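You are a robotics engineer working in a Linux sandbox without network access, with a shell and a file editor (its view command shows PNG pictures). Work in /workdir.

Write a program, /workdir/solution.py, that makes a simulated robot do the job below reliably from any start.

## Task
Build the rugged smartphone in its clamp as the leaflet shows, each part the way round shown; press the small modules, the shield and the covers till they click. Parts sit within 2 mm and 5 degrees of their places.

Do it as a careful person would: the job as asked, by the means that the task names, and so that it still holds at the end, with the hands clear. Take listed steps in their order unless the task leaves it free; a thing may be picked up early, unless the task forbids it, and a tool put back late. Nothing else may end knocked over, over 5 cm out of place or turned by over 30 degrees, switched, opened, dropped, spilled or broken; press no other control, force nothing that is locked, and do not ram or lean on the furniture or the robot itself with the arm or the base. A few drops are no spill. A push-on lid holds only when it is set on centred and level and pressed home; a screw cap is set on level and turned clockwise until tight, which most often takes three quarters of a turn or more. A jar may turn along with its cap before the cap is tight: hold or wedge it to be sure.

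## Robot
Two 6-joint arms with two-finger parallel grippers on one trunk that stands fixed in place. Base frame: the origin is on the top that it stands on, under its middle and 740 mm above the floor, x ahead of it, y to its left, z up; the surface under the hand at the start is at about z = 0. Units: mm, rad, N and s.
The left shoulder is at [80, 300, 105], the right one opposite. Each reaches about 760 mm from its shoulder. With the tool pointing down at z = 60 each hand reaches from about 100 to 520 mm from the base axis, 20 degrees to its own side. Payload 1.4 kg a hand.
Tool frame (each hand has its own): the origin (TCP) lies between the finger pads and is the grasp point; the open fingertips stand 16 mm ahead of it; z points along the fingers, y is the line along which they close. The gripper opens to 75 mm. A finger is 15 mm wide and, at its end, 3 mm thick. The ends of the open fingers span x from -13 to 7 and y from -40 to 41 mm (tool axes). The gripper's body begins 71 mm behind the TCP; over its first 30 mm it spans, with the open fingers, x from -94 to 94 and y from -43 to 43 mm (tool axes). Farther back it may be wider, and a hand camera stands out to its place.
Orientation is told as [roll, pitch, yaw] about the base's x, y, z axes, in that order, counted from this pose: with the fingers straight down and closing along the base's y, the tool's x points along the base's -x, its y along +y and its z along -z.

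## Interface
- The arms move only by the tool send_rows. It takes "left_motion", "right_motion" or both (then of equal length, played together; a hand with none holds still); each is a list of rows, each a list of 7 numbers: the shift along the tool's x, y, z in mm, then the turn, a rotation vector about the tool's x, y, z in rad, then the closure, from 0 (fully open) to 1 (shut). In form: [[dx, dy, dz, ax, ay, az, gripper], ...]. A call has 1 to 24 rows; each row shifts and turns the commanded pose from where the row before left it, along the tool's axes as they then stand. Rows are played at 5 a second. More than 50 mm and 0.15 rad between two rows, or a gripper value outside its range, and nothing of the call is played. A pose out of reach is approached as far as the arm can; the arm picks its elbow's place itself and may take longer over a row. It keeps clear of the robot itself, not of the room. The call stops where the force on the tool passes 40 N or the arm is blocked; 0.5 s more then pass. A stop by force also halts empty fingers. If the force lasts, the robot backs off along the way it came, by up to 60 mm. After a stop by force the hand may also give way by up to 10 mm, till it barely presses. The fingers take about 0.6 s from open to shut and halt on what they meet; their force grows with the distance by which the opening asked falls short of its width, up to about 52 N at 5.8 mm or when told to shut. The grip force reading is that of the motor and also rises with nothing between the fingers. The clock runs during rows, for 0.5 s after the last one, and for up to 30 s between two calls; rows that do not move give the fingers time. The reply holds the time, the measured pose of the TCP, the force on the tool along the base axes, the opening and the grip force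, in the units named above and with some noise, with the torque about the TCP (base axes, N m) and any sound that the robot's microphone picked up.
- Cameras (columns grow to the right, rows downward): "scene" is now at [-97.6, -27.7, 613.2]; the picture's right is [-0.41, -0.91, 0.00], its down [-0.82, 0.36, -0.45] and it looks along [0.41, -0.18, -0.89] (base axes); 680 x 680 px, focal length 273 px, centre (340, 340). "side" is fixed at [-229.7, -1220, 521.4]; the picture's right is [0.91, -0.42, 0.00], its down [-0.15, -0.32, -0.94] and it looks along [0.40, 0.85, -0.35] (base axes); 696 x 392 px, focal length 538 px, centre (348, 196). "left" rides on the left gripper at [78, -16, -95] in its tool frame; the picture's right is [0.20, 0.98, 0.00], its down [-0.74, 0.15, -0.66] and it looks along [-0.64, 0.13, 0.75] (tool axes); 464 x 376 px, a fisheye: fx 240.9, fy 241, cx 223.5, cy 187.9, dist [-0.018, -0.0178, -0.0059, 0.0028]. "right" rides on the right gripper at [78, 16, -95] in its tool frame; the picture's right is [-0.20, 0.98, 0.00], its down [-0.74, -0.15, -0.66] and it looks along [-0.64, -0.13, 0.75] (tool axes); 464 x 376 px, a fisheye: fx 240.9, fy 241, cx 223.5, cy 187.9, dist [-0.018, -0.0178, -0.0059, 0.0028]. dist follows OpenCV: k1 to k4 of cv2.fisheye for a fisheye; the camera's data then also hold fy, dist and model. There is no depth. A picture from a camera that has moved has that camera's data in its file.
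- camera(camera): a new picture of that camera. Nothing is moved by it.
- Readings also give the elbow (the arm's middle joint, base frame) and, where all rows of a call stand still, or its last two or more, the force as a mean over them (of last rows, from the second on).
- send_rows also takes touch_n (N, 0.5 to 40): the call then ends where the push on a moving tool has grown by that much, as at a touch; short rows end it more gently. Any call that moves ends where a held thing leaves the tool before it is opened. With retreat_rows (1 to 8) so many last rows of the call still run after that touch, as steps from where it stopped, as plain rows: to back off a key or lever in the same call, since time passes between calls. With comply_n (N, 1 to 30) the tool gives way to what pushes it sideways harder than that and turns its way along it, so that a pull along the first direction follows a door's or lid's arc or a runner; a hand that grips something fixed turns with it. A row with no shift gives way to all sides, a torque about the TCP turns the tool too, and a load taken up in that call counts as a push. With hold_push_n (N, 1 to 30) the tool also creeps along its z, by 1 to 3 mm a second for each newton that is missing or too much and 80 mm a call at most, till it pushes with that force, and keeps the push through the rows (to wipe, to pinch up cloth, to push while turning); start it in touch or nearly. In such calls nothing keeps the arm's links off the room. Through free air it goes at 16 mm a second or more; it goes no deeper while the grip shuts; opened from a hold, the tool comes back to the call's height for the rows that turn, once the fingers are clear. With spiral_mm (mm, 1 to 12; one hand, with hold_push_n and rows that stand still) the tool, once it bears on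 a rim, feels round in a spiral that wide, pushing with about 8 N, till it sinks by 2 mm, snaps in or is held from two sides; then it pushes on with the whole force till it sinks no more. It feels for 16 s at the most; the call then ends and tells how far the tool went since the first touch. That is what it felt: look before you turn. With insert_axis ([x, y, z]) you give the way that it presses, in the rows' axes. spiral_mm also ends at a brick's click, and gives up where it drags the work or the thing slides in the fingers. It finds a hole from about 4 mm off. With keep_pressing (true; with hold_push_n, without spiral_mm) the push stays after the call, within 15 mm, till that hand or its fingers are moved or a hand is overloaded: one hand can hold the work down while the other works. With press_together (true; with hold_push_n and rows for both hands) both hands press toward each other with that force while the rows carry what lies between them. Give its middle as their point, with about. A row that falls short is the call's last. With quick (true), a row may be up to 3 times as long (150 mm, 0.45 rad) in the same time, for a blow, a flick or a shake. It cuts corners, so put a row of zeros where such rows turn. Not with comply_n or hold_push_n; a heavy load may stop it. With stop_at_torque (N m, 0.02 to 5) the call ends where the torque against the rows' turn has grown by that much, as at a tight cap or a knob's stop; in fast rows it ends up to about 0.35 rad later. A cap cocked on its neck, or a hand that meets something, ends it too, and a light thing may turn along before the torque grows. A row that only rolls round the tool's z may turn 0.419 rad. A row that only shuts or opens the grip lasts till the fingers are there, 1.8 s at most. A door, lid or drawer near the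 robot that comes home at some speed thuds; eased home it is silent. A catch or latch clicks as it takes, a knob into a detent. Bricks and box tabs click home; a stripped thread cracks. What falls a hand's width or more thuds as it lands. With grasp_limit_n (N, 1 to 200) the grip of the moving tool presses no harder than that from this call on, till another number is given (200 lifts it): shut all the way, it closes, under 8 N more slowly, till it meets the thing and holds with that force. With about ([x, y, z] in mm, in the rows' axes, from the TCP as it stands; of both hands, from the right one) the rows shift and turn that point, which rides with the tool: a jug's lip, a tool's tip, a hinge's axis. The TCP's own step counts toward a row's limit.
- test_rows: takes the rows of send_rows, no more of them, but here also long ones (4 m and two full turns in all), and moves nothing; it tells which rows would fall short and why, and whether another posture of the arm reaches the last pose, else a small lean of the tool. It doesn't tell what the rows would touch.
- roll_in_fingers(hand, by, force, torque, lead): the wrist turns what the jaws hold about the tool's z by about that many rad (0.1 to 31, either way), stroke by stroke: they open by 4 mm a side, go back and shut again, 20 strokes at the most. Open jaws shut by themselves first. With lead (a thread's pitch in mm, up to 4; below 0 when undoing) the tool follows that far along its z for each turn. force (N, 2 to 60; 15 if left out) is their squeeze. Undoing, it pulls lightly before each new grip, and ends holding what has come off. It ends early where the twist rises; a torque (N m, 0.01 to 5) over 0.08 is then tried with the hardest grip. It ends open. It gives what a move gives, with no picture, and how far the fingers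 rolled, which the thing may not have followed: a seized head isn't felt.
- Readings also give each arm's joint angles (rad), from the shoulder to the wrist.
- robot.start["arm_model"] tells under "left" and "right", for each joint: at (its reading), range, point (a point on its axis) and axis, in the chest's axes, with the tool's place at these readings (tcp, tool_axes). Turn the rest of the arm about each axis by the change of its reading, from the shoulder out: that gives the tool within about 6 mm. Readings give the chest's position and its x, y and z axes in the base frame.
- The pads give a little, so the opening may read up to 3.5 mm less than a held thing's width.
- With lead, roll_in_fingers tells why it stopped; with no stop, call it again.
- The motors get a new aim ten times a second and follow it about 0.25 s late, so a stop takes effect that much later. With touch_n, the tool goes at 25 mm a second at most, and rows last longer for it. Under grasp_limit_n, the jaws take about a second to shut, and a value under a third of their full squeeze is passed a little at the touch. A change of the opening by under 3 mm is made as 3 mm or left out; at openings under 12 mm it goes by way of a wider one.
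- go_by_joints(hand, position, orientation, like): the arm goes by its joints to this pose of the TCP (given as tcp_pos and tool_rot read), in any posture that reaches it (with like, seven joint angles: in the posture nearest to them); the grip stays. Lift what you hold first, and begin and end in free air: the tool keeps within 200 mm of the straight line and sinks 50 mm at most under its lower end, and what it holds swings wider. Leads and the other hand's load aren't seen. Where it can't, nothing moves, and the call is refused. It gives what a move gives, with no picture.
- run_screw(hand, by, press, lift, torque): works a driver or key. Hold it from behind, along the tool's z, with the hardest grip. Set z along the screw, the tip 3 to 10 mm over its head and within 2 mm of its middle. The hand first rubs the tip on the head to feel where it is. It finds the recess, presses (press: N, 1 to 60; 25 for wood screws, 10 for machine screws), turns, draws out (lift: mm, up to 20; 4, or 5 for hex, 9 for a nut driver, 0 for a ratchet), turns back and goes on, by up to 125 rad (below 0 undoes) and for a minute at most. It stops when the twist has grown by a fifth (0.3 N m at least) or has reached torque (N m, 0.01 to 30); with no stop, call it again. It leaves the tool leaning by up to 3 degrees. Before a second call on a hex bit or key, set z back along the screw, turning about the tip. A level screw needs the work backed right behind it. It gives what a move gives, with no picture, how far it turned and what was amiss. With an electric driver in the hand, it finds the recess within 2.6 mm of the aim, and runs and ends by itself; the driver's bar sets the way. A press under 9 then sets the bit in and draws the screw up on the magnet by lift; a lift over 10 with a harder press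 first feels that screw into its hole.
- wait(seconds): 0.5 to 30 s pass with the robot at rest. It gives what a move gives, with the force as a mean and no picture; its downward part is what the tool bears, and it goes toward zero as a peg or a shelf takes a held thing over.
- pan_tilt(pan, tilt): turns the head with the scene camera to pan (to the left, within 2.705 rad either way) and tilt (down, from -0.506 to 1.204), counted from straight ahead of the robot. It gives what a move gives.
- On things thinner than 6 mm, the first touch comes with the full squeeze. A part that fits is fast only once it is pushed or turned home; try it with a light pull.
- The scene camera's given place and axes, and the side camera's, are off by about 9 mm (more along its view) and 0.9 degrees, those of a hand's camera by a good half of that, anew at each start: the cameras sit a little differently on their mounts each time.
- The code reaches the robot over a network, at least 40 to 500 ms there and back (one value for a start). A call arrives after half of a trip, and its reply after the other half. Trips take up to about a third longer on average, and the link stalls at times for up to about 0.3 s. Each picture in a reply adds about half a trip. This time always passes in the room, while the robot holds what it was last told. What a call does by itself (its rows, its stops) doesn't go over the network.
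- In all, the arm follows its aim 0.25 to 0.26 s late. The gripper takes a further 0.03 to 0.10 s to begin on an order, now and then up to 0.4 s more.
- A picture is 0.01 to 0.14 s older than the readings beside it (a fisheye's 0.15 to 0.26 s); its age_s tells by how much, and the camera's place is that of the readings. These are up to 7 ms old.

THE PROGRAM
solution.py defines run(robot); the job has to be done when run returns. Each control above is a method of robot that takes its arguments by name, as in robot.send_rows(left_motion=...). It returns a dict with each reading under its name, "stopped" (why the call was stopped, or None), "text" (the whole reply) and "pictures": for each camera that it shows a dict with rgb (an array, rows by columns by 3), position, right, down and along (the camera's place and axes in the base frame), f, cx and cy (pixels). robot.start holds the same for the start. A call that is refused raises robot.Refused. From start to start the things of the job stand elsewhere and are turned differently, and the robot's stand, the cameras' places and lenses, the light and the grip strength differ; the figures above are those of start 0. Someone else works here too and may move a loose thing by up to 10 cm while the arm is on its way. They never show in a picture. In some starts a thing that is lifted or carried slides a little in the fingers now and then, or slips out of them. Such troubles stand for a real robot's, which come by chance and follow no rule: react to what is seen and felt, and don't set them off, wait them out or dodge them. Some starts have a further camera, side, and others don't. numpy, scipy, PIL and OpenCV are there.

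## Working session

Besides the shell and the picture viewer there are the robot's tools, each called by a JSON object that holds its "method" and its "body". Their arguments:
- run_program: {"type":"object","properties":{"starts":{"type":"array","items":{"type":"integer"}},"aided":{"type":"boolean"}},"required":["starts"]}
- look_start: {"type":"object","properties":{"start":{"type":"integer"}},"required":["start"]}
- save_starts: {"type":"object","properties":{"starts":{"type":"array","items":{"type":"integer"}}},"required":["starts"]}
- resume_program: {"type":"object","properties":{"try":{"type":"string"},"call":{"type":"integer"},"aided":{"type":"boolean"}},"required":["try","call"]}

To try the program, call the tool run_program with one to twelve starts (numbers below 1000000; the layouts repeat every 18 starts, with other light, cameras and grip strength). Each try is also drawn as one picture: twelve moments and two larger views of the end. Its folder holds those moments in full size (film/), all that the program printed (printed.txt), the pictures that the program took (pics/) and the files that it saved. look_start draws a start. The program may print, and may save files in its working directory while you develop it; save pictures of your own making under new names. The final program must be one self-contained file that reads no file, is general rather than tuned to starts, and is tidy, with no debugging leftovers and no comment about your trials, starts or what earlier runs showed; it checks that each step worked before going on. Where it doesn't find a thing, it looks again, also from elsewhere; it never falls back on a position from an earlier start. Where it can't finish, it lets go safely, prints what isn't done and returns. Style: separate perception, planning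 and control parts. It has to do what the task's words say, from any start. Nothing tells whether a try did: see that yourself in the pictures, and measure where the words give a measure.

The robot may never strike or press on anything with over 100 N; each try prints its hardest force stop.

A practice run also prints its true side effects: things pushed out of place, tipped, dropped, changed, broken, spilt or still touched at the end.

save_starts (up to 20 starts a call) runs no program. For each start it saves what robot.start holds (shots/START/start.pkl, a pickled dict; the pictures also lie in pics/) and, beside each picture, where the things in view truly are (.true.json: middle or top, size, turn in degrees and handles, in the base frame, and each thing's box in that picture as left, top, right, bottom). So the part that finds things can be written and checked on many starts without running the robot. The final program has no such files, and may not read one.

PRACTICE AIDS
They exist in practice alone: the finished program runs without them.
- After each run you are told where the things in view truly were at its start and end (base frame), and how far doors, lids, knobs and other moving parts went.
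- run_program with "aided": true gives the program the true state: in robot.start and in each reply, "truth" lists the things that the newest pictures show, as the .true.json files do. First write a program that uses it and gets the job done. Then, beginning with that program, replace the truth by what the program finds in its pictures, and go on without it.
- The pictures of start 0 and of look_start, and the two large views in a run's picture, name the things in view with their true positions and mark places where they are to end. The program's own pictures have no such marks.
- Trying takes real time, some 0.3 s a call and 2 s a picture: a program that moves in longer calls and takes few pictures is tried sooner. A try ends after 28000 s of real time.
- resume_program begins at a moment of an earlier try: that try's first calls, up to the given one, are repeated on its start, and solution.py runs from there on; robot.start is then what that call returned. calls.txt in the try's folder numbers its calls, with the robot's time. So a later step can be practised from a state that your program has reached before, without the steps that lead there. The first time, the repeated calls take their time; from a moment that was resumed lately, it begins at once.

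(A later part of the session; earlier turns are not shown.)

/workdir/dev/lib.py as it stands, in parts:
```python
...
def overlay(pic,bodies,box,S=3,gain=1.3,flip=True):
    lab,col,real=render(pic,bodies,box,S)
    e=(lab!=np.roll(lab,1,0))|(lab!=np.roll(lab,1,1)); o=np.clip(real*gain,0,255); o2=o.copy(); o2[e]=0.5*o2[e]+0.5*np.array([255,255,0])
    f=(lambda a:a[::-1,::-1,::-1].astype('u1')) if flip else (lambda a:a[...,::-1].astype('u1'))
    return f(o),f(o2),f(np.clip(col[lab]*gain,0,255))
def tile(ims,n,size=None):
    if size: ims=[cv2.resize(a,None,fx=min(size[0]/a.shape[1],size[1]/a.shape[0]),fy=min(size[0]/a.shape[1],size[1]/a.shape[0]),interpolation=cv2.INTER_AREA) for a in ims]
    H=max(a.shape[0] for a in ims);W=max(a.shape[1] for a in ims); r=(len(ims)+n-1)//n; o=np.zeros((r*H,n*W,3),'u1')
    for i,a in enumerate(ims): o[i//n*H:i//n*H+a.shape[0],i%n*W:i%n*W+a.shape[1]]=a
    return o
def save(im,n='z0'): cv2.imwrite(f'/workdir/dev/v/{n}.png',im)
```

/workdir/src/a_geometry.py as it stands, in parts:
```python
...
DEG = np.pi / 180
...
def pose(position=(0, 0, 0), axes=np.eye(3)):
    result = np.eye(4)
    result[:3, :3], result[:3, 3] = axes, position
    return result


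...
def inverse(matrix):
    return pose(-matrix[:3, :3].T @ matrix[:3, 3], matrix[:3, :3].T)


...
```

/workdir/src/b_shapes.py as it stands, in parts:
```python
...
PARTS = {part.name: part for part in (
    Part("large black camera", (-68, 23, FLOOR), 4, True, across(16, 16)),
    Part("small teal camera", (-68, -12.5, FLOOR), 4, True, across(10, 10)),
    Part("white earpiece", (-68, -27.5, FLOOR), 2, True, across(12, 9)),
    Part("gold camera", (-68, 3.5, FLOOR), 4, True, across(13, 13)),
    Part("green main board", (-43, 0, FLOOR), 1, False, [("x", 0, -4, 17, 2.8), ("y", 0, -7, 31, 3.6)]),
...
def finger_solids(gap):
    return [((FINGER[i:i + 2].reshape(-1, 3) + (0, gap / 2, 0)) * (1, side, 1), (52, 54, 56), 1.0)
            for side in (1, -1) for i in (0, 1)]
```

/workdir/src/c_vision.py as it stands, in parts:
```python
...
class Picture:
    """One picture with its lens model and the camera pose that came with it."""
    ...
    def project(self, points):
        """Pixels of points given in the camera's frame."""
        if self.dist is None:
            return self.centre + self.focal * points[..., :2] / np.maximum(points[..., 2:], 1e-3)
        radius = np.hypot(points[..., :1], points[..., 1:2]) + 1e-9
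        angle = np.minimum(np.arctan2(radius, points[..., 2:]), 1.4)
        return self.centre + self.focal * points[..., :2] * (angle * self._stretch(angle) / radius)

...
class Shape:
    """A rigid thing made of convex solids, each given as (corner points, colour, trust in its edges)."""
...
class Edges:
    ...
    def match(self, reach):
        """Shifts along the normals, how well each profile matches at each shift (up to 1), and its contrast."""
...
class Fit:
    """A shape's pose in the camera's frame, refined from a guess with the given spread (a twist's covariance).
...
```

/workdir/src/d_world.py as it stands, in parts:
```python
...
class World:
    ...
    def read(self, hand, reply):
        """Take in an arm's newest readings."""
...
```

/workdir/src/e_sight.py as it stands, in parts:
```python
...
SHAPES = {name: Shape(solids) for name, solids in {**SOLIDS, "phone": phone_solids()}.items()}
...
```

View /workdir/runs/011_start15/film.png

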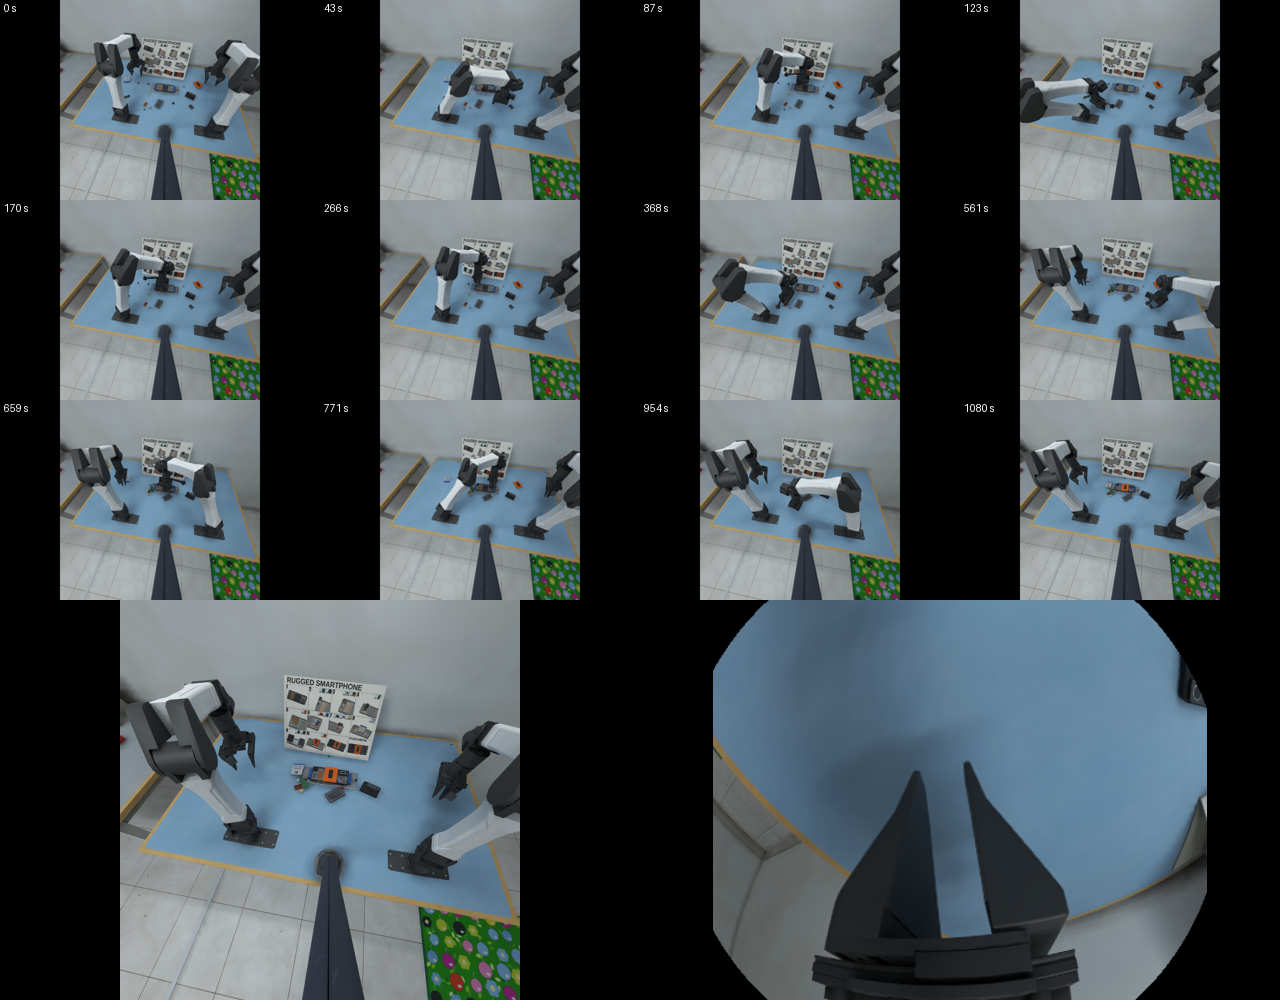

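```bash
cd /workdir; awk '/^PART large/,/^PART small/' runs/011_start15/log.txt | grep -v 'fit ' | cut -c1-250 | head -120
```

```text
PART large black camera left ('x', 0, 0, 16, 2.6) 1 0.0 3
  l t42.9 n24 [-227.71 -269.06   92.68]  tip [242.28 -38.87  39.07] F [2.0, -4.8, 0.9] gap 27.2 0.1  
look left pick35 22
  l t44.0 n1 [-2.54  0.33 24.68]  tip [241.63 -39.97  14.05] F [0.5, 0.5, 1.2] gap 27.2 0.1  
look left hover 24
  l t45.1 n1 [-2.45 -1.82  0.61]  tip [239.3  -40.73  13.47] F [0.8, -3.1, 0.7] gap 27.2 0.1  
  l t45.9 n1 [-0.26  0.11 10.87]  tip [238.97 -41.4    3.06] F [3.1, -4.2, 0.5] gap 27.2 0.1  
look left low 27
  l t47.0 n1 [0.56 0.1  8.03]  tip [239.52 -41.68   0.34] F [2.3, -6.0, 2.1] gap 27.0 0.0  
TOUCH left 0.33774634324436903 [2.3, -6.0, 2.1]
look left touch 29
  l t48.1 n1 [-0.11 -0.15 -6.  ]  tip [237.82 -40.1    0.56] F [0.9, -0.1, -0.2] gap 27.2 0.0  
  l t48.9 n1 [-0.28  0.67 -1.84]  tip [238.85 -40.94   1.77] F [1.4, -1.8, 0.2] gap 27.2 0.1  
  l t49.7 n1 [ 0.24 -0.3  -0.74]  tip [238.46 -40.65   1.98] F [-0.2, 0.6, -0.3] gap 27.2 0.1  
  l t50.5 n1 [ 0.09  0.08 -0.56]  tip [238.44 -40.61   1.9 ] F [0.6, 0.4, -0.2] gap 27.2 0.2  
  l t51.3 n1 [ 0.06  0.1  -0.63]  tip [238.44 -40.61   1.9 ] F [-1.0, 0.7, -0.8] gap 27.2 0.1  
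  l t52.1 n1 [ 0.06  0.1  -0.63]  tip [238.69 -40.87   1.28] F [-0.6, -0.7, 0.5] gap 27.2 0.0  
  l t53.0 n1 [ 0.21 -0.15 -1.18]  tip [238.35 -40.06   2.6 ] F [-3.3, 5.4, -1.3] gap 27.2 0.0  
settled True (np.float64(0.5975964254269707), np.float64(0.0044186647445236815), np.float64(0.005269151120735934))
  l t54.4 n1 [0. 0. 0.] {'grasp_limit_n': 25} tip [237.35 -40.67   3.57] F [-0.7, 1.2, -0.2] gap 15.0 22.6  
look left closed 38
  l t55.5 n1 [  0.56  -1.17 -18.99]  tip [236.91 -38.54  20.79] F [-0.4, 0.4, -0.6] gap 15.0 22.5  
look left lifted 40
INHAND [ 0.68  1.29 -0.47 -0.   -0.    0.  ] tip in part [ 0.48 -0.97  4.04] gap 15.0 16
  l t58.6 n11 [181.55 130.57 -25.25]  tip [396.82 117.22  42.47] F [1.3, -0.7, 1.2] gap 15.0 22.6  
look left above20 42
  l t59.7 n1 [ 0.02 -0.99  9.83]  tip [395.87 118.82  33.05] F [0.0, 0.1, 0.6] gap 15.0 23.1  
  l t60.5 n1 [-0.59  0.48 -0.02]  tip [395.74 118.91  33.03] F [-0.3, -1.3, 0.8] gap 15.0 22.3  
  l t61.4 n1 [-0.66  0.59 -0.05]  tip [395.84 118.88  32.92] F [-0.9, -0.2, -0.6] gap 15.0 22.7  
  l t62.2 n1 [-0.64  0.5  -0.15]  tip [396.88 117.81  32.83] F [-3.7, 2.8, -1.4] gap 15.0 23.1  
look left above11 47
  l t63.4 n1 [ 0.66 -0.25  6.12]  tip [396.74 117.6   27.99] F [1.1, -0.6, -0.1] gap 15.0 22.4  
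  l t64.2 n1 [ 0.46 -0.27  1.71]  tip [396.95 118.14  26.  ] F [2.9, -1.3, 0.9] gap 15.0 22.8  
  l t65.0 n1 [ 0.05 -0.46 -0.08]  tip [395.41 119.16  26.15] F [-1.9, 2.3, 0.0] gap 15.0 22.5  
  l t65.8 n1 [-0.78  0.82  0.04]  tip [396.65 118.    25.22] F [-3.6, 4.6, -0.3] gap 15.0 22.7  
  l t66.7 n1 [ 0.18 -0.21 -0.79]  tip [396.51 117.88  25.43] F [4.7, -2.9, 0.1] gap 15.0 23.0  
look left above4 53
  l t67.8 n1 [-0.09 -0.3  -0.2 ]  tip [396.7  118.22  25.42] F [0.3, -0.3, -1.3] gap 15.0 23.0  
  l t68.6 n1 [-0.02 -0.24 -0.23]  tip [396.51 118.59  25.01] F [1.0, -0.9, 0.6] gap 15.0 23.0  
  l t69.4 n1 [-0.32 -0.08 -0.6 ]  tip [395.05 118.34  24.79] F [-4.7, 2.6, -0.3] gap 15.0 22.9  
  l t70.2 n1 [-0.16  1.08 -0.8 ]  tip [397.42 117.61  27.08] F [-2.6, 2.3, -1.4] gap 15.0 22.7  
  l t71.0 n1 [ 0.49 -0.91  1.26]  tip [396.42 117.73  24.62] F [5.0, -2.7, 0.3] gap 15.0 23.0  
  l t71.9 n1 [ 0.36 -0.03 -0.94]  tip [395.85 118.06  24.43] F [0.5, -0.1, -2.1] gap 15.0 22.8  
  l t72.7 n1 [ 0.08  0.46 -1.12]  tip [395.65 118.52  25.12] F [3.8, -0.9, 0.1] gap 15.0 22.4  
  l t73.5 n1 [-0.27  0.65 -0.5 ]  tip [396.84 117.71  26.23] F [2.5, -1.4, -0.3] gap 15.0 22.9  
  l t74.3 n1 [ 0.37 -0.31  0.5 ]  tip [396.43 117.94  26.22] F [0.0, -0.4, -0.2] gap 15.0 22.3  
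ERR [-0.05  0.23  4.05  0.1   0.26 -0.04]
  l t75.1 n1 [0.16 0.04 1.19]  tip [396.8  117.68  26.46] F [1.1, -0.5, -0.3] gap 15.0 23.0  
ERR [-0.42  0.49  4.29  0.14  0.32 -0.05]
  l t76.0 n1 [ 0.3  -0.17  1.19]  tip [396.43 118.23  24.84] F [3.6, -3.5, 0.0] gap 15.0 23.2  
ERR [-0.05 -0.05  2.67  0.11  0.28  0.  ]
  l t76.8 n1 [-0.01  0.05  1.2 ]  tip [396.13 119.03  24.43] F [2.3, -2.2, 0.0] gap 15.0 22.7  
ERR [ 0.27 -0.86  2.26  0.    0.08  0.05]
  l t77.6 n1 [-0.47  0.21  1.21]  tip [396.7  118.88  24.36] F [-4.9, 1.7, 0.0] gap 15.0 22.6  
ERR [-0.31 -0.71  2.19  0.02  0.2   0.1 ]
  l t78.4 n1 [-0.39 -0.11  1.22]  tip [397.96 117.8   23.78] F [-0.4, -0.1, -0.5] gap 15.0 22.4  
ERR [-1.6   0.37  1.61  0.29  0.47  0.1 ]
  l t79.3 n1 [ 0.19 -0.84  1.21]  tip [397.07 117.67  22.07] F [-3.3, 3.0, -0.9] gap 15.0 22.9  
ERR [-0.7   0.51 -0.1   0.23  0.41 -0.  ]
  l t80.1 n1 [ 0.29 -0.32  1.2 ]  tip [397.17 117.48  21.86] F [1.2, 0.2, 2.8] gap 15.0 23.1  
ERR [-0.81  0.7  -0.31  0.28  0.46 -0.01]
  l t80.9 n1 [ 0.39 -0.38  1.19]  tip [397.17 117.46  21.78] F [2.1, -1.2, 3.1] gap 15.0 22.5  
ERR [-0.81  0.72 -0.38  0.28  0.46 -0.03]
  l t81.7 n1 [ 0.41 -0.38  1.19]  tip [397.09 117.7   21.73] F [4.9, -3.8, 3.2] gap 15.0 22.9  
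ERR [-0.74  0.49 -0.42  0.39  0.65  0.01]
  l t82.5 n1 [ 0.25 -0.29  1.2 ]  tip [397.06 117.77  21.44] F [2.2, -1.3, 2.8] gap 15.0 23.1  
ERR [-0.71  0.42 -0.72  0.44  0.7   0.  ]
  l t83.4 n1 [ 0.2  -0.26  1.2 ]  tip [397.11 117.69  21.25] F [2.2, -1.1, 4.2] gap 15.0 22.8  
ERR [-0.77  0.5  -0.91  0.45  0.72  0.02]
  l t84.2 n1 [ 0.24 -0.29  1.2 ]  tip [397.26 117.87  21.13] F [1.0, -0.8, 4.0] gap 15.0 22.4  
ERR [-0.93  0.34 -1.02  0.59  1.03  0.01]
look left down 75
ERR [-0.65  0.68 -0.7   0.61  1.07  0.02]
  l t86.8 n8 [0. 0. 0.] {'hold_push_n': 12} tip [397.32 117.68  19.54] F [2.0, -1.8, 10.5] gap 15.2 23.3  ['heard: snap']
['chest axes: [[1.0, 0.0, 0.0001], [0.0, 1.0, 0.0], [-0.0001, 0.0, 1.0]]', 'head pan, tilt: [0.176, 1.047]', 'heard: snap']
ERR [-1.05  0.55 -2.75  0.47  1.77  0.03]
  l t89.1 n8 [0. 0. 0.] {'hold_push_n': 20} tip [397.65 118.09  18.61] F [1.2, -2.6, 16.8] gap 15.2 23.6  
['chest position: [-0.2, -0.0, 105.0]', 'chest axes: [[1.0, 0.0, 0.0002], [0.0, 1.0, 0.0001], [-0.0002, -0.0001, 1.0]]', 'head pan, tilt: [0.176, 1.047]']
ERR [-1.45  0.12 -3.66  0.29  2.7   0.18]
  l t91.3 n8 [0. 0. 0.] {'hold_push_n': 28} tip [397.96 117.4   17.4 ] F [-2.9, -1.2, 25.7] gap 15.2 24.2  
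['chest position: [-0.2, -0.0, 105.0]', 'chest axes: [[1.0, 0.0, 0.0003], [0.0, 1.0, 0.0001], [-0.0003, -0.0001, 1.0]]', 'head pan, tilt: [0.176, 1.047]']
ERR [-1.85  0.79 -4.85  0.07  3.91  0.09]
look left pressed 79
ERR [-1.84  0.8  -4.82  0.11  3.9   0.13]
  l t92.6 n1 [0. 0. 0.]  tip [398.57 117.31  17.62] F [-4.5, -1.3, 24.9] gap 19.4 1.5  
  l t93.5 n1 [  0.42   1.55 -18.3 ]  tip [398.24 117.36  18.76] F [-4.7, 1.8, 16.5] gap 19.4 0.2  
look left released 82
FINAL large black camera [-1.84  0.8  -4.82  0.11  3.9   0.13] {'name': 'large black camera', 'centre': [398.0, 118.0, 23.0], 'size': [16.0, 16.0, 9.0], 'yaw': 179.0, 'tilt': 0, 'foot_top_z': [18.0, 27.0]}
  l t99.0 n22 [221.56  99.78 -93.39]  tip [292.24 379.38  69.44] F [-3.8, -2.5, -2.2] gap 19.2 0.0  
PART small teal camera left ('y', 0, 0, 10, 2.6) 0 0.0 0
```

```bash
cd /workdir && for s in 15 13; do echo == $s; grep -E '^(PART|FINAL|INHAND|TOUCH|NOHOLD|UNKNOWN)|heard: .*\]$' runs/011_start$s/log.txt | grep -v '^\[' | sed -E "s/'name': '[^']*', //; s/'size': \[[^]]*\], //; s/.*(hold_push_n[^}]*)\}.*(F \[[^]]*\]).*(heard.*)/   \1 \2 \3/" | cut -c1-170 | head -48; done
```

```text
== 15
PART large black camera left ('x', 0, 0, 16, 2.6) 1 0.0 3
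TOUCH left 0.33774634324436903 [2.3, -6.0, 2.1]
INHAND [ 0.68  1.29 -0.47 -0.   -0.    0.  ] tip in part [ 0.48 -0.97  4.04] gap 15.0 16
   hold_push_n': 12 F [2.0, -1.8, 10.5] heard: snap']
FINAL large black camera [-1.84  0.8  -4.82  0.11  3.9   0.13] {'centre': [398.0, 118.0, 23.0], 'yaw': 179.0, 'tilt': 0, 'foot_top_z': [18.0, 27.0]}
PART small teal camera left ('y', 0, 0, 10, 2.6) 0 0.0 0
TOUCH left 1.268826278695613 [-1.3, 0.4, 8.6]
INHAND [ 1.    0.57 -0.08 -0.   -0.01  0.02] tip in part [-0.82 -0.62  2.73] gap 9.0 10
FINAL small teal camera [ 1.1   1.13 -1.97  3.78 -1.38 -0.4 ] {'centre': [363.0, 118.0, 24.0], 'yaw': -91.0, 'tilt': 1, 'foot_top_z': [20.0, 29.0]}
PART white earpiece left ('x', 0, 0, 12, 2.6) 3 0.0 1
TOUCH left 6.747736795327249 [0.4, 0.0, 0.6]
INHAND [ 1.31  1.39  0.01 -0.    0.    0.02] tip in part [ 0.35 -5.37 13.11] gap 0.0 12
FINAL white earpiece [ -1.41   0.39 -14.68  -1.15   1.4   -0.37] {'centre': [331.0, 188.0, 6.0], 'yaw': -60.0, 'tilt': 90, 'foot_top_z': [0.0, 12.0]}
PART gold camera left ('x', 0, 0, 13, 2.6) 1 0.0 0
TOUCH left 0.09967131774163462 [1.7, -0.4, 5.1]
INHAND [-0.47 -0.42  0.34 -0.01  0.   -0.02] tip in part [0.31 0.43 1.15] gap 12.0 13
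FINAL gold camera [ 1.02 -0.3  -1.36  1.8  -1.53 -0.4 ] {'centre': [400.0, 308.0, 4.0], 'yaw': -69.0, 'tilt': 0, 'foot_top_z': [0.0, 9.0]}
PART green main board left ('x', 0, -4, 17, 2.8) 1 0.0 0
TOUCH left 1.422815392650925 [-0.9, -0.5, 10.6]
INHAND [-0.03 -0.11  1.06  0.02  0.   -0.  ] tip in part [ 0.26 -3.4   1.55] gap 16.2 17
FINAL green main board [-0.09 -0.24 -1.75  0.51 -0.44  0.05] {'centre': [233.0, 362.0, 4.0], 'yaw': -147.0, 'tilt': 0, 'foot_top_z': [0.0, 7.0]}
PART copper shield left ('x', 0, 0, 21, 2.0) 1 0.0 0
TOUCH left -0.11019926369969646 [1.4, 0.5, 8.8]
INHAND [-1.35 -0.3  -0.18 -0.01 -0.    0.01] tip in part [ 0.37 -0.35  2.13] gap 20.0 21
FINAL copper shield [ 1.08 -0.08 -5.12  1.9  -1.88 -0.43] {'centre': [193.0, 183.0, 3.0], 'yaw': -107.0, 'tilt': 0, 'foot_top_z': [0.0, 6.0]}
PART red headphone jack left ('y', 0, 0, 8, 2.6) 2 0.0 1
TOUCH left -0.3898718465274804 [-1.0, 0.1, 4.5]
INHAND [ 0.11 -0.02  0.04 -0.   -0.   -0.  ] tip in part [-0.05  0.36  2.53] gap 6.8 8
FINAL red headphone jack [ 0.72 -1.24 -3.83 -3.43  0.84 -0.11] {'centre': [168.0, 137.0, 4.0], 'yaw': 147.0, 'tilt': 0, 'foot_top_z': [0.0, 7.0]}
PART blue charging module left ('y', 0, 0, 15, 2.6) 0 0.0 0
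TOUCH left 0.7445978147300938 [3.4, -1.4, 5.1]
INHAND [-0.01 -0.26 -0.07 -0.   -0.   -0.  ] tip in part [-0.43  0.35  1.82] gap 18.6 15
FINAL blue charging module [ 0.75  1.43 -4.62  3.7  -1.94  0.05] {'centre': [408.0, 209.0, 4.0], 'yaw': -103.0, 'tilt': 0, 'foot_top_z': [0.0, 7.0]}
PART loudspeaker right ('x', 0, 0, 36, 2.6) 1 0.0 0
TOUCH right 1.3578412052384525 [0.6, 0.0, 7.0]
INHAND [-0.01 -0.76  0.02 -0.03 -0.02 -0.01] tip in part [-0.53  0.73  2.85] gap 35.4 36
FINAL loudspeaker [-1.54  0.02 -3.24  1.73  1.54 -0.23] {'centre': [234.0, -183.0, 4.0], 'yaw': -132.0, 'tilt': 0, 'foot_top_z': [0.0, 8.0]}
PART silver buzzer right ('y', 0, 0, 10, 2.6) 0 0.0 1
TOUCH right -0.3985860565580115 [-0.5, -0.7, 3.2]
INHAND [-0.    0.01  0.    0.    0.   -0.  ] tip in part [-0.09 -0.75  3.85] gap 9.0 10
FINAL silver buzzer [ 2.14  1.19 -5.22  0.7  -2.51 -0.17] {'centre': [433.0, -118.0, 3.0], 'yaw': 137.0, 'tilt': 0, 'foot_top_z': [0.0, 7.0]}
PART yellow card reader left ('x', 0, 0, 16, 2.6) 3 0.0 2
TOUCH left 3.396984656058983 [2.5, -0.3, 27.5]
INHAND [0. 0. 0. 0. 0. 0.] tip in part [-7.57  0.92  2.36] gap 0.0 16
FINAL yellow card reader [-2.96  4.35 -4.46  4.42  0.18 -0.63] {'centre': [292.0, 178.0, 3.0], 'yaw': 55.0, 'tilt': 0, 'foot_top_z': [0.0, 7.0]}
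PART silver battery left ('y', 0, 0, 64, 3.0) 0 0.0 0
TOUCH left -0.32008828471639106 [-2.1, -1.1, 2.1]
INHAND [ 0.   -0.91  0.75 -0.    0.02 -0.  ] tip in part [-0.05 -0.16  3.49] gap 63.6 64
== 13
PART large black camera left ('x', 0, 0, 16, 2.6) 1 -0.48 3
INHAND [ 0.43  0.3  -0.09  0.   -0.   -0.  ] tip in part [ 0.81 -4.51 24.54] gap 0.0 16
FINAL large black camera [ -1.2    8.55 -25.96  -1.98   0.41   2.9 ] {'centre': [58.0, 63.0, 4.0], 'yaw': 116.0, 'tilt': 0, 'foot_top_z': [0.0, 9.0]}
PART small teal camera left ('x', 0, 0, 10, 2.6) 1 0.0 0
TOUCH left 0.8520985665994338 [-0.5, -1.0, 3.6]
INHAND [ 0.19 -0.24 -0.16 -0.   -0.    0.  ] tip in part [0.91 0.12 1.65] gap 0.4 10
FINAL small teal camera [ 1.59  0.35 -2.68  1.49 -1.85 -0.01] {'centre': [155.0, -54.0, 5.0], 'yaw': 99.0, 'tilt': 90, 'foot_top_z': [0.0, 10.0]}
PART white earpiece left ('x', 0, 0, 12, 2.6) 3 0.0 1
TOUCH left 0.22253592064179273 [4.2, -4.0, 3.7]
INHAND [ 0.59 -1.29 -0.01  0.    0.    0.  ] tip in part [-0.45  1.46  2.1 ] gap 10.9 12
FINAL white earpiece [-0.85 -0.86 -2.28 -1.9   1.48 -0.04] {'centre': [298.0, 68.0, 23.0], 'yaw': 90.0, 'tilt': 0, 'foot_top_z': [19.0, 26.0]}
PART gold camera left ('x', 0, 0, 13, 2.6) 1 0.0 0
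TOUCH left 0.24525708892862497 [0.3, -1.6, 2.3]
INHAND [ 0.15  1.73 -0.15 -0.02 -0.    0.01] tip in part [ 0.45 -1.26  5.08] gap 12.0 13
FINAL gold camera [ 1.77  0.32 -5.91  0.97 -1.3   0.05] {'centre': [316.0, 67.0, 24.0], 'yaw': -85.0, 'tilt': 0, 'foot_top_z': [20.0, 29.0]}
PART green main board left ('x', 0, -4, 17, 2.8) 1 0.0 0
TOUCH left 1.5763878763903776 [-2.6, -2.1, 32.6]
INHAND [-0.65 -1.07 -0.58 -0.    0.    0.  ] tip in part [ 7.28 -6.48  2.65] gap 0.0 17
FINAL green main board [ 3.02  9.69 -1.46 -4.02  2.96 -0.91] {'centre': [231.0, 97.0, 4.0], 'yaw': 170.0, 'tilt': 0, 'foot_top_z': [0.0, 7.0]}
NOHOLD copper shield
PART red headphone jack right ('y', 0, 0, 8, 2.6) 0 0.0 1
TOUCH right 10.888208309506272 [-1.0, 0.8, -0.5]
INHAND [ 0.09  0.36 -0.21 -0.   -0.    0.  ] tip in part [ 0.03 -0.62 11.68] gap 0.0 8
FINAL red headphone jack [ -0.1   -1.39 -12.93  -2.52  -0.95  -0.18] {'centre': [78.0, -166.0, 4.0], 'yaw': 164.0, 'tilt': 0, 'foot_top_z': [0.0, 7.0]}
PART blue charging module left ('y', 0, 0, 15, 2.6) 0 0.0 0
TOUCH left 1.0802810978750053 [0.8, -1.1, 2.2]
INHAND [-0.73 -0.18 -0.33 -0.    0.    0.  ] tip in part [ 1.11 -0.29  4.72] gap 13.9 15
   hold_push_n': 12 F [1.4, -3.2, 10.2] heard: snap', 'stops so far: 3']
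  l t578.5 n1 [0. 0. 0.]  tip [318.54 -65.02  22.24] F [-1.5, 0.3, 0.7] gap 20.1 0.3  ['heard: pop', 'stops so far: 3']
FINAL blue charging module [ 1.76  1.18 -4.4   1.95 -2.01  0.44] {'centre': [318.0, -70.0, 23.0], 'yaw': -90.0, 'tilt': 0, 'foot_top_z': [19.0, 26.0]}
  l t584.9 n23 [ 284.41  269.32 -111.36]  tip [291.69 376.26  46.25] F [0.1, -1.0, 0.5] gap 20.1 0.0  ['heard: thud, thud, thud', 'stops so far: 3']
PART loudspeaker right ('x', 0, 0, 36, 2.6) 1 0.0 0
TOUCH right 1.1892652586795514 [2.8, -2.7, 7.1]
INHAND [-1.45  1.26  0.37  0.    0.   -0.  ] tip in part [ 0.75 -0.76  2.48] gap 7.0 36
FINAL loudspeaker [-2.26 -2.01 -4.59  0.38  0.31 -0.18] {'centre': [345.0, -55.0, 36.0], 'yaw': 89.0, 'tilt': 90, 'foot_top_z': [18.0, 54.0]}
PART silver buzzer right ('x', 0, 0, 20, 2.6) 1 0.0 0
TOUCH right -1.5092610748211275 [-5.2, -3.3, 0.8]
INHAND [ 1.15 -0.18  0.12 -0.    0.    0.01] tip in part [-0.03  0.75  1.87] gap 19.1 20
FINAL silver buzzer [ 1.99  4.15  0.81 14.15  1.41  1.52] {'centre': [304.0, -49.0, 23.0], 'yaw': -88.0, 'tilt': 0, 'foot_top_z': [20.0, 27.0]}
PART yellow card reader right ('x', 0, 0, 16, 2.6) 1 0.0 0
TOUCH right 0.8564148687209485 [0.1, -0.4, 7.3]
INHAND [ 0.39  0.38 -0.   -0.   -0.   -0.  ] tip in part [-0.55 -0.54  2.17] gap 15.1 16
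FINAL yellow card reader [-6.37  1.35 -1.84  1.08  0.11 -2.28] {'centre': [320.0, -38.0, 23.0], 'yaw': -91.0, 'tilt': 14, 'foot_top_z': [18.0, 28.0]}
NOHOLD silver battery
PART black camera cover right ('x', -14, 0, 21, 9.0) 1 -0.12 0
INHAND [ 0.48 -0.22  0.35 -0.   -0.   -0.  ] tip in part [-14.37   0.17   9.67] gap 21.1 21
   hold_push_n': 20 F [1.1, 3.1, 18.6] heard: snap', 'stops so far: 13, the hardest at 40 N']
FINAL black camera cover [-0.31 -0.22 -1.12  0.07  1.09  0.34] {'centre': [325.0, 54.0, 28.0], 'yaw': -90.0, 'tilt': 0, 'foot_top_z': [21.0, 35.0]}
```

```bash
cd /workdir && python - <<'E'
import pickle
R,V=pickle.load(open('runs/011_start15/rec.pkl','rb'))
for i,(m,k,r) in enumerate(R):
    if 'hold_push_n' in k: print(r['text']); print([x for x in r.keys()]); break
import collections,re
c=collections.Counter()
for s in (15,13):
  R,V=pickle.load(open(f'runs/011_start{s}/rec.pkl','rb'))
  for m,k,r in R[1:]:
    for l in r['text'].split('\n'):
        if not re.match(r'(t:|left|right|chest|head)',l): c[re.sub(r'[\d.]+','#',l)[:260]]+=1
for k,v in c.most_common(20): print(v,k)
E
```

```text
t: 86.8
left_tcp_pos: [397.5, 115.3, 34.9]
left_tool_rot: [0.012, -0.042, -1.599]
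left_contact_force: [2.0, -1.8, 10.5]
left_mean force: [1.81, -1.88, 10.33]
left_torque: [0.01, 0.11, 0.0]
left_finger_gap: 15.2
left_grip_force: 23.3
left_joint angles: [0.585, 0.529, 0.0, 1.506, 1.073, 1.543, -1.012]
left_elbow: [188.0, 215.0, 332.9]
right_tcp_pos: [296.4, -379.7, 132.1]
right_tool_rot: [0.016, -0.043, -0.253]
right_contact_force: [-0.3, 1.3, -0.9]
right_mean force: [-0.51, 0.19, -0.44]
right_torque: [0.02, -0.01, -0.04]
right_finger_gap: 75.0
right_grip_force: 0.1
right_joint angles: [-0.325, 0.042, 0.0, 1.747, 1.311, 1.552, -0.072]
right_elbow: [89.9, -310.0, 369.0]
left joints allow a turn about the tool's z of: [1.047, -3.142]
chest position: [-0.2, -0.0, 105.0]
chest axes: [[1.0, 0.0, 0.0001], [0.0, 1.0, 0.0], [-0.0001, 0.0, 1.0]]
head pan, tilt: [0.176, 1.047]
heard: snap
['stopped', 'text', 't', 'left_tcp_pos', 'left_tool_rot', 'left_contact_force', 'left_mean force', 'left_torque', 'left_finger_gap', 'left_grip_force', 'left_joint angles', 'left_elbow', 'right_tcp_pos', 'right_tool_rot', 'right_contact_force', 'right_mean force', 'right_torque', 'right_finger_gap', 'right_grip_force', 'right_joint angles', 'right_elbow', "left joints allow a turn about the tool's z of", 'chest position', 'chest axes', 'head pan, tilt', 'heard', 'truth', 'pictures']
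979 stops so far: #, the hardest at # N
348 taken
223 stops so far: #
21 stopped in row # (right hand): the force on the tool passed its limit at # N (the readings are from after the stop); the commanded pose is now the measured one
7 stopped in row # (right hand): the arm was blocked (hand on something outside); the commanded pose is now the measured one
6 stopped in row # (left hand): the arm was blocked (hand on something outside); the commanded pose is now the measured one
4 heard: snap
3 stopped in row # (left hand): the held thing left the tool; the commanded pose is now the measured one
1 stopped in row # (left hand): the force on the tool passed its limit at # N (the readings are from after the stop); the commanded pose is now the measured one
1 heard: pop
1 heard: thud, thud, thud
1 stopped in row # (right hand): the arm was blocked; the commanded pose is now the measured one
```

```bash
cd /workdir && cat > dev/lg.sh <<'E'
#!/bin/bash
# lg.sh run partname-prefix [from-pattern]
awk -v p="PART $2" 'index($0,p)==1{f=1;print;next} /^PART /{f=0} f' runs/$1/log.txt | awk -v q="${3:-PART}" '$0~q{g=1} g' | sed -E "s/\[?'stops so far[^']*'\]?//; s/ +/ /g; s/\[ /[/g; s/ \]/]/g" | cut -c1-${W:-170}
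E
chmod +x dev/lg.sh; dev/lg.sh 011_start15 small 'above11' | grep -v '^ l t' | head -60; dev/lg.sh 011_start13 blue 'look left down' | head -24
```

```text
look left above11 125
 fit phone sup 0.68 n 677 sur 13.7 
 fit left sup 0.43 n 337 sur 33.0 
 fit small teal camera sup 0.65 n 120 sur 0.3 
 fit blue charging module sup 0.82 n 168 sur 1.9 
 fit yellow card reader sup 0.81 n 209 sur 0.7 
 fit grey speaker cover sup 0.68 n 594 sur 1.0 
look left above4 129
 fit phone sup 0.66 n 674 sur 4.5 
 fit left sup 0.41 n 336 sur 29.6 
 fit small teal camera sup 0.65 n 120 sur 0.2 
 fit blue charging module sup 0.81 n 173 sur 0.5 
 fit yellow card reader sup 0.80 n 219 sur 0.5 
 fit grey speaker cover sup 0.67 n 584 sur 2.2 
ERR [0.19 -0.2 3.22 -0.06 -0.21 -0.11]
ERR [0.12 -0.29 2.59 -0.05 -0.22 -0.08]
ERR [-0.17 0.02 1.58 0.02 -0.25 0.]
ERR [-0.27 -0.17 1.18 -0.01 -0.25 -0.01]
ERR [0.03 0.63 1.25 0.16 -0.29 0.02]
ERR [0.84 0.92 0.35 0.25 -0.54 0.09]
ERR [0.69 0.71 -0.63 0.25 -0.54 0.07]
ERR [0.7 0.71 -0.7 0.25 -0.54 0.07]
ERR [0.88 0.6 -0.99 0.43 -0.75 0.02]
ERR [0.89 0.65 -1.02 0.44 -0.76 0.08]
ERR [0.91 0.65 -1.19 0.59 -0.87 0.03]
ERR [0.9 0.71 -1.08 0.87 -1.06 0.03]
ERR [0.81 0.72 -1.07 1.09 -1.19 0.06]
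look left down 154
 fit phone sup 0.66 n 670 sur 10.5 
 fit left sup 0.41 n 336 sur 20.7 
 fit small teal camera sup 0.51 n 104 sur 2.4 
 fit blue charging module sup 0.80 n 167 sur 1.1 
 fit yellow card reader sup 0.80 n 227 sur 1.4 
 fit grey speaker cover sup 0.66 n 539 sur 2.0 
ERR [1.3 0.37 -0.62 1.09 -1.52 -0.16]
['chest position: [-0.2, -0.0, 105.0]', 'chest axes: [[1.0, 0.0, 0.0001], [0.0, 1.0, 0.0], [-0.0001, 0.0, 1.0]]', 'head pan, tilt: [0.176, 1.047]']
ERR [1.06 0.76 -1.18 1.78 -1.62 -0.13]
['chest position: [-0.2, -0.0, 105.0]', 'chest axes: [[1.0, 0.0, 0.0002], [0.0, 1.0, 0.0001], [-0.0002, -0.0001, 1.0]]', 'head pan, tilt: [0.176, 1.047]']
ERR [1.11 0.34 -2.02 2.36 -1.42 -0.17]
['chest position: [-0.2, -0.0, 105.0]', 'chest axes: [[1.0, 0.0, 0.0003], [0.0, 1.0, 0.0001], [-0.0003, -0.0001, 1.0]]', 'head pan, tilt: [0.176, 1.047]']
ERR [1.18 0.58 -2.91 3.52 -1.25 -0.2]
look left pressed 158
 fit phone sup 0.61 n 666 sur 79.1 REJECTED
 fit left sup 0.39 n 336 sur 23.5 REJECTED
 fit small teal camera sup 0.61 n 99 sur 1.2 
 fit blue charging module sup 0.78 n 161 sur 21.7 
 fit yellow card reader sup 0.79 n 235 sur 92.9 REJECTED
 fit grey speaker cover sup 0.67 n 475 sur 71.1 REJECTED
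ERR [1.02 1.57 -2.37 3.79 -1.4 -0.36]
look left released 161
 fit phone sup 0.62 n 687 sur 26.5 
 fit left sup 0.39 n 340 sur 1.4 REJECTED
 fit small teal camera sup 0.06 n 121 sur 45.8 REJECTED
 fit yellow card reader sup 0.80 n 230 sur 5.4 
 fit grey speaker cover sup 0.68 n 437 sur 2.4 
FINAL small teal camera [1.1 1.13 -1.97 3.78 -1.38 -0.4] {'name': 'small teal camera', 'centre': [363.0, 118.0, 24.0], 'size': [10.0, 10.0, 9.0], 'yaw': -91.0, 'tilt': 1,
look left down 551
 fit phone sup 0.75 n 460 sur 2.8 
 fit left sup 0.59 n 317 sur 5.4 
 fit blue charging module sup 0.64 n 163 sur 2.4 
 fit silver buzzer sup 0.65 n 129 sur 4.8 
 fit black camera cover sup 0.65 n 96 sur 20.2 
ERR [0.71 0.18 -0.24 0.33 -0.74 0.23]
 l t571.5 n8 [0. 0. 0.] {'hold_push_n': 12} tip [318.86 -64.88 20.94] F [1.4, -3.2, 10.2] gap 13.9 21.3 ['heard: snap', 
['head pan, tilt: [-0.138, 0.997]', 'heard: snap', 
ERR [0.59 0.83 -1.8 0.9 -1.42 0.32]
 l t573.8 n8 [0. 0. 0.] {'hold_push_n': 20} tip [318.63 -65.28 18.99] F [-0.4, 0.5, 16.6] gap 13.9 21.7 
['chest axes: [[1.0, 0.0, 0.0002], [0.0, 1.0, 0.0], [-0.0002, 0.0, 1.0]]', 'head pan, tilt: [-0.138, 0.997]', 
ERR [1.04 0.63 -3.77 1.3 -2.11 0.36]
 l t576.0 n8 [0. 0. 0.] {'hold_push_n': 28} tip [318.82 -65.43 17.59] F [-0.8, 0.1, 23.2] gap 13.9 22.5 
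['chest axes: [[1.0, 0.0, 0.0002], [0.0, 1.0, -0.0001], [-0.0002, 0.0001, 1.0]]', 'head pan, tilt: [-0.138, 0.997]', 
ERR [1.22 0.84 -5.17 1.71 -2.5 0.39]
look left pressed 555
 fit phone sup 0.75 n 468 sur 176.6 REJECTED
 fit left sup 0.60 n 317 sur 6.3 
 fit blue charging module sup 0.65 n 54 sur 2.5 
 fit silver buzzer sup 0.30 n 133 sur 3.5 REJECTED
 fit black camera cover sup 0.65 n 104 sur 46.4 REJECTED
ERR [1.21 0.84 -5.23 1.83 -1.84 0.47]
 l t578.5 n1 [0. 0. 0.] tip [318.54 -65.02 22.24] F [-1.5, 0.3, 0.7] gap 20.1 0.3 ['heard: pop', 
```

```bash
cd /workdir && cat > dev/t8.py <<'E'
exec(open('/workdir/dev/lib.py').read())
ims=[]
for s,names in ((15,['large black camera','small teal camera']),(13,['blue charging module','white earpiece'])):
  R,V=pickle.load(open(f'runs/011_start{s}/rec.pkl','rb'))
  for name in names:
    pl=PARTS[name].place
    for idx,h,tag,gaps,E,Wd in V:
        if name not in E or tag not in('above11','above4','down','pressed'): continue
        Tt=E[h][0]; 
        if np.linalg.norm((inverse(Tt)@E[name][0])[:3,3])>30 or np.linalg.norm((inverse(E['phone'][0]@pl)@E[name][0])[:3,3])>14: continue
        p=Picture(R[idx][2]['pictures'][h],h); fs=Shape(finger_solids(gaps[h]),True)
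        f=Fit(p,SHAPES['phone'],E['phone'][0],[3,3,3,.03,.03,.03],[(fs,Tt),(SHAPES[name],E[name][0])],(6,4,2,1.5,1.5),900)
        a=inverse(E['phone'][0]@pl)@E[name][0]; b=inverse(f.pose@pl)@E[name][0]
        print(name,tag,R[idx-1][2][h+'_contact_force'],'filter',a[:3,3],a[2,:2]/DEG,'picture',b[:3,3],b[2,:2]/DEG,'%.2f'%f.support)
        if tag in('above4','pressed'):
            c=p.project(E[name][0][:3,3]).astype(int); ims+=overlay(p,[(fs,Tt),(SHAPES[name],E[name][0]),(SHAPES['phone'],f.pose)],(c[0]-40,c[1]-40,c[0]+40,c[1]+40),4,1.6)[:2]
save(tile(ims,4))
E
OMP_NUM_THREADS=1 python dev/t8.py
```

```text
large black camera above11 [-3.7, 2.8, -1.4] filter [ 0.69  0.28 10.63] [-0.12  0.2 ] picture [ 0.77  0.1  10.64] [-0.25  0.11] 0.69
large black camera above4 [4.7, -2.9, 0.1] filter [-0.15  0.39  3.28] [-0.16 -0.15] picture [-0.21  0.37  3.43] [-0.33 -0.38] 0.68
large black camera down [1.0, -0.8, 4.0] filter [ 0.68  0.65 -0.7 ] [-1.07  0.61] picture [ 0.66  0.58 -0.27] [-1.1   0.19] 0.66
large black camera pressed [-2.9, -1.2, 25.7] filter [ 0.8   1.84 -4.82] [-3.9   0.11] picture [ 0.92  1.14 -1.78] [-4.18 -0.49] 0.67
large black camera down [0.3, -0.4, 5.1] filter [ 0.52  1.61 -4.69] [-3.93  0.16] picture [ 0.54  1.56 -4.58] [-3.74  0.06] 0.64
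large black camera pressed [1.3, -0.1, 26.0] filter [ 0.52  1.61 -4.69] [-3.93  0.16] picture [-0.71  2.32 -2.47] [-3.93  0.19] 0.63
small teal camera above11 [0.6, -0.7, -1.2] filter [-0.23  1.34 10.54] [-0.05  0.19] picture [-0.39  1.54 10.74] [-0.03 -0.36] 0.65
small teal camera above4 [0.7, -0.4, -0.7] filter [-0.06 -0.41  4.01] [-0.01  0.01] picture [-0.22 -0.42  4.36] [ 0.13 -0.53] 0.63
small teal camera down [1.6, -1.6, 4.6] filter [ 1.3   0.37 -0.62] [1.52 1.09] picture [ 1.13  0.32 -0.05] [1.56 0.45] 0.64
small teal camera pressed [-3.6, -2.0, 26.7] filter [ 1.02  1.57 -2.37] [1.38 3.79] picture [1.09 0.37 0.3 ] [1.53 3.07] 0.59
small teal camera down [1.6, -1.5, 2.1] filter [ 0.83  0.95 -1.51] [1.65 3.97] picture [ 0.94  0.82 -1.43] [1.57 3.72] 0.61
small teal camera pressed [2.3, 1.7, 26.4] filter [ 0.83  0.95 -1.51] [1.65 3.97] picture [-0.99  2.21  1.85] [1.75 3.99] 0.60
small teal camera above4 [1.1, -1.0, 0.7] filter [ 0.99  1.   -1.7 ] [1.71 3.92] picture [ 1.09  1.03 -1.59] [1.63 3.75] 0.61
small teal camera down [0.3, -0.4, 5.1] filter [ 0.99  1.   -1.7 ] [1.71 3.91] picture [ 1.06  0.96 -1.47] [1.62 3.71] 0.60
small teal camera pressed [1.3, -0.1, 26.0] filter [ 0.98  1.   -1.69] [1.71 3.91] picture [-0.14  1.71  0.53] [1.75 3.9 ] 0.60
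blue charging module above11 [6.3, -7.3, 1.9] filter [-0.47  1.1   9.62] [ 0.03 -0.03] picture [-0.71  1.2   9.76] [ 0.44 -0.21] 0.73
blue charging module above4 [3.2, -4.6, 1.2] filter [1.01 0.37 9.  ] [0.49 0.16] picture [0.81 0.3  9.22] [0.86 0.21] 0.74
blue charging module down [2.0, -5.1, 4.7] filter [ 0.71  0.18 -0.24] [0.74 0.33] picture [ 0.57  0.08 -0.06] [1.02 0.29] 0.75
blue charging module pressed [-0.8, 0.1, 23.2] filter [ 1.21  0.84 -5.23] [1.85 1.82] picture [ 0.76  0.36 -0.63] [2.26 2.03] 0.75
blue charging module down [-0.3, 0.5, 0.7] filter [ 1.62  0.86 -4.15] [1.98 1.85] picture [ 1.44  0.84 -4.48] [1.86 2.14] 0.69
blue charging module pressed [-5.9, 0.4, 24.9] filter [ 1.62  0.86 -4.15] [1.98 1.85] picture [ 1.65  0.71 -3.75] [1.85 2.19] 0.69
white earpiece above11 [-2.2, 2.1, -0.5] filter [ 0.    0.29 11.01] [-0.15 -0.07] picture [ 0.19  0.22 11.32] [0.03 0.14] 0.61
white earpiece above4 [2.0, -1.8, -0.8] filter [ 0.18 -0.51  4.15] [-0.01  0.06] picture [ 0.31 -0.65  4.38] [0.15 0.18] 0.59
white earpiece down [1.7, -0.5, 5.2] filter [-0.13  1.38  0.01] [-0.5  -1.29] picture [-0.17  1.13  0.4 ] [-0.44 -1.2 ] 0.56
white earpiece pressed [-0.1, 2.7, 26.8] filter [ 1.02  0.81 -2.86] [-1.48 -1.86] picture [-0.14  1.14  0.64] [-1.56 -1.85] 0.57
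```

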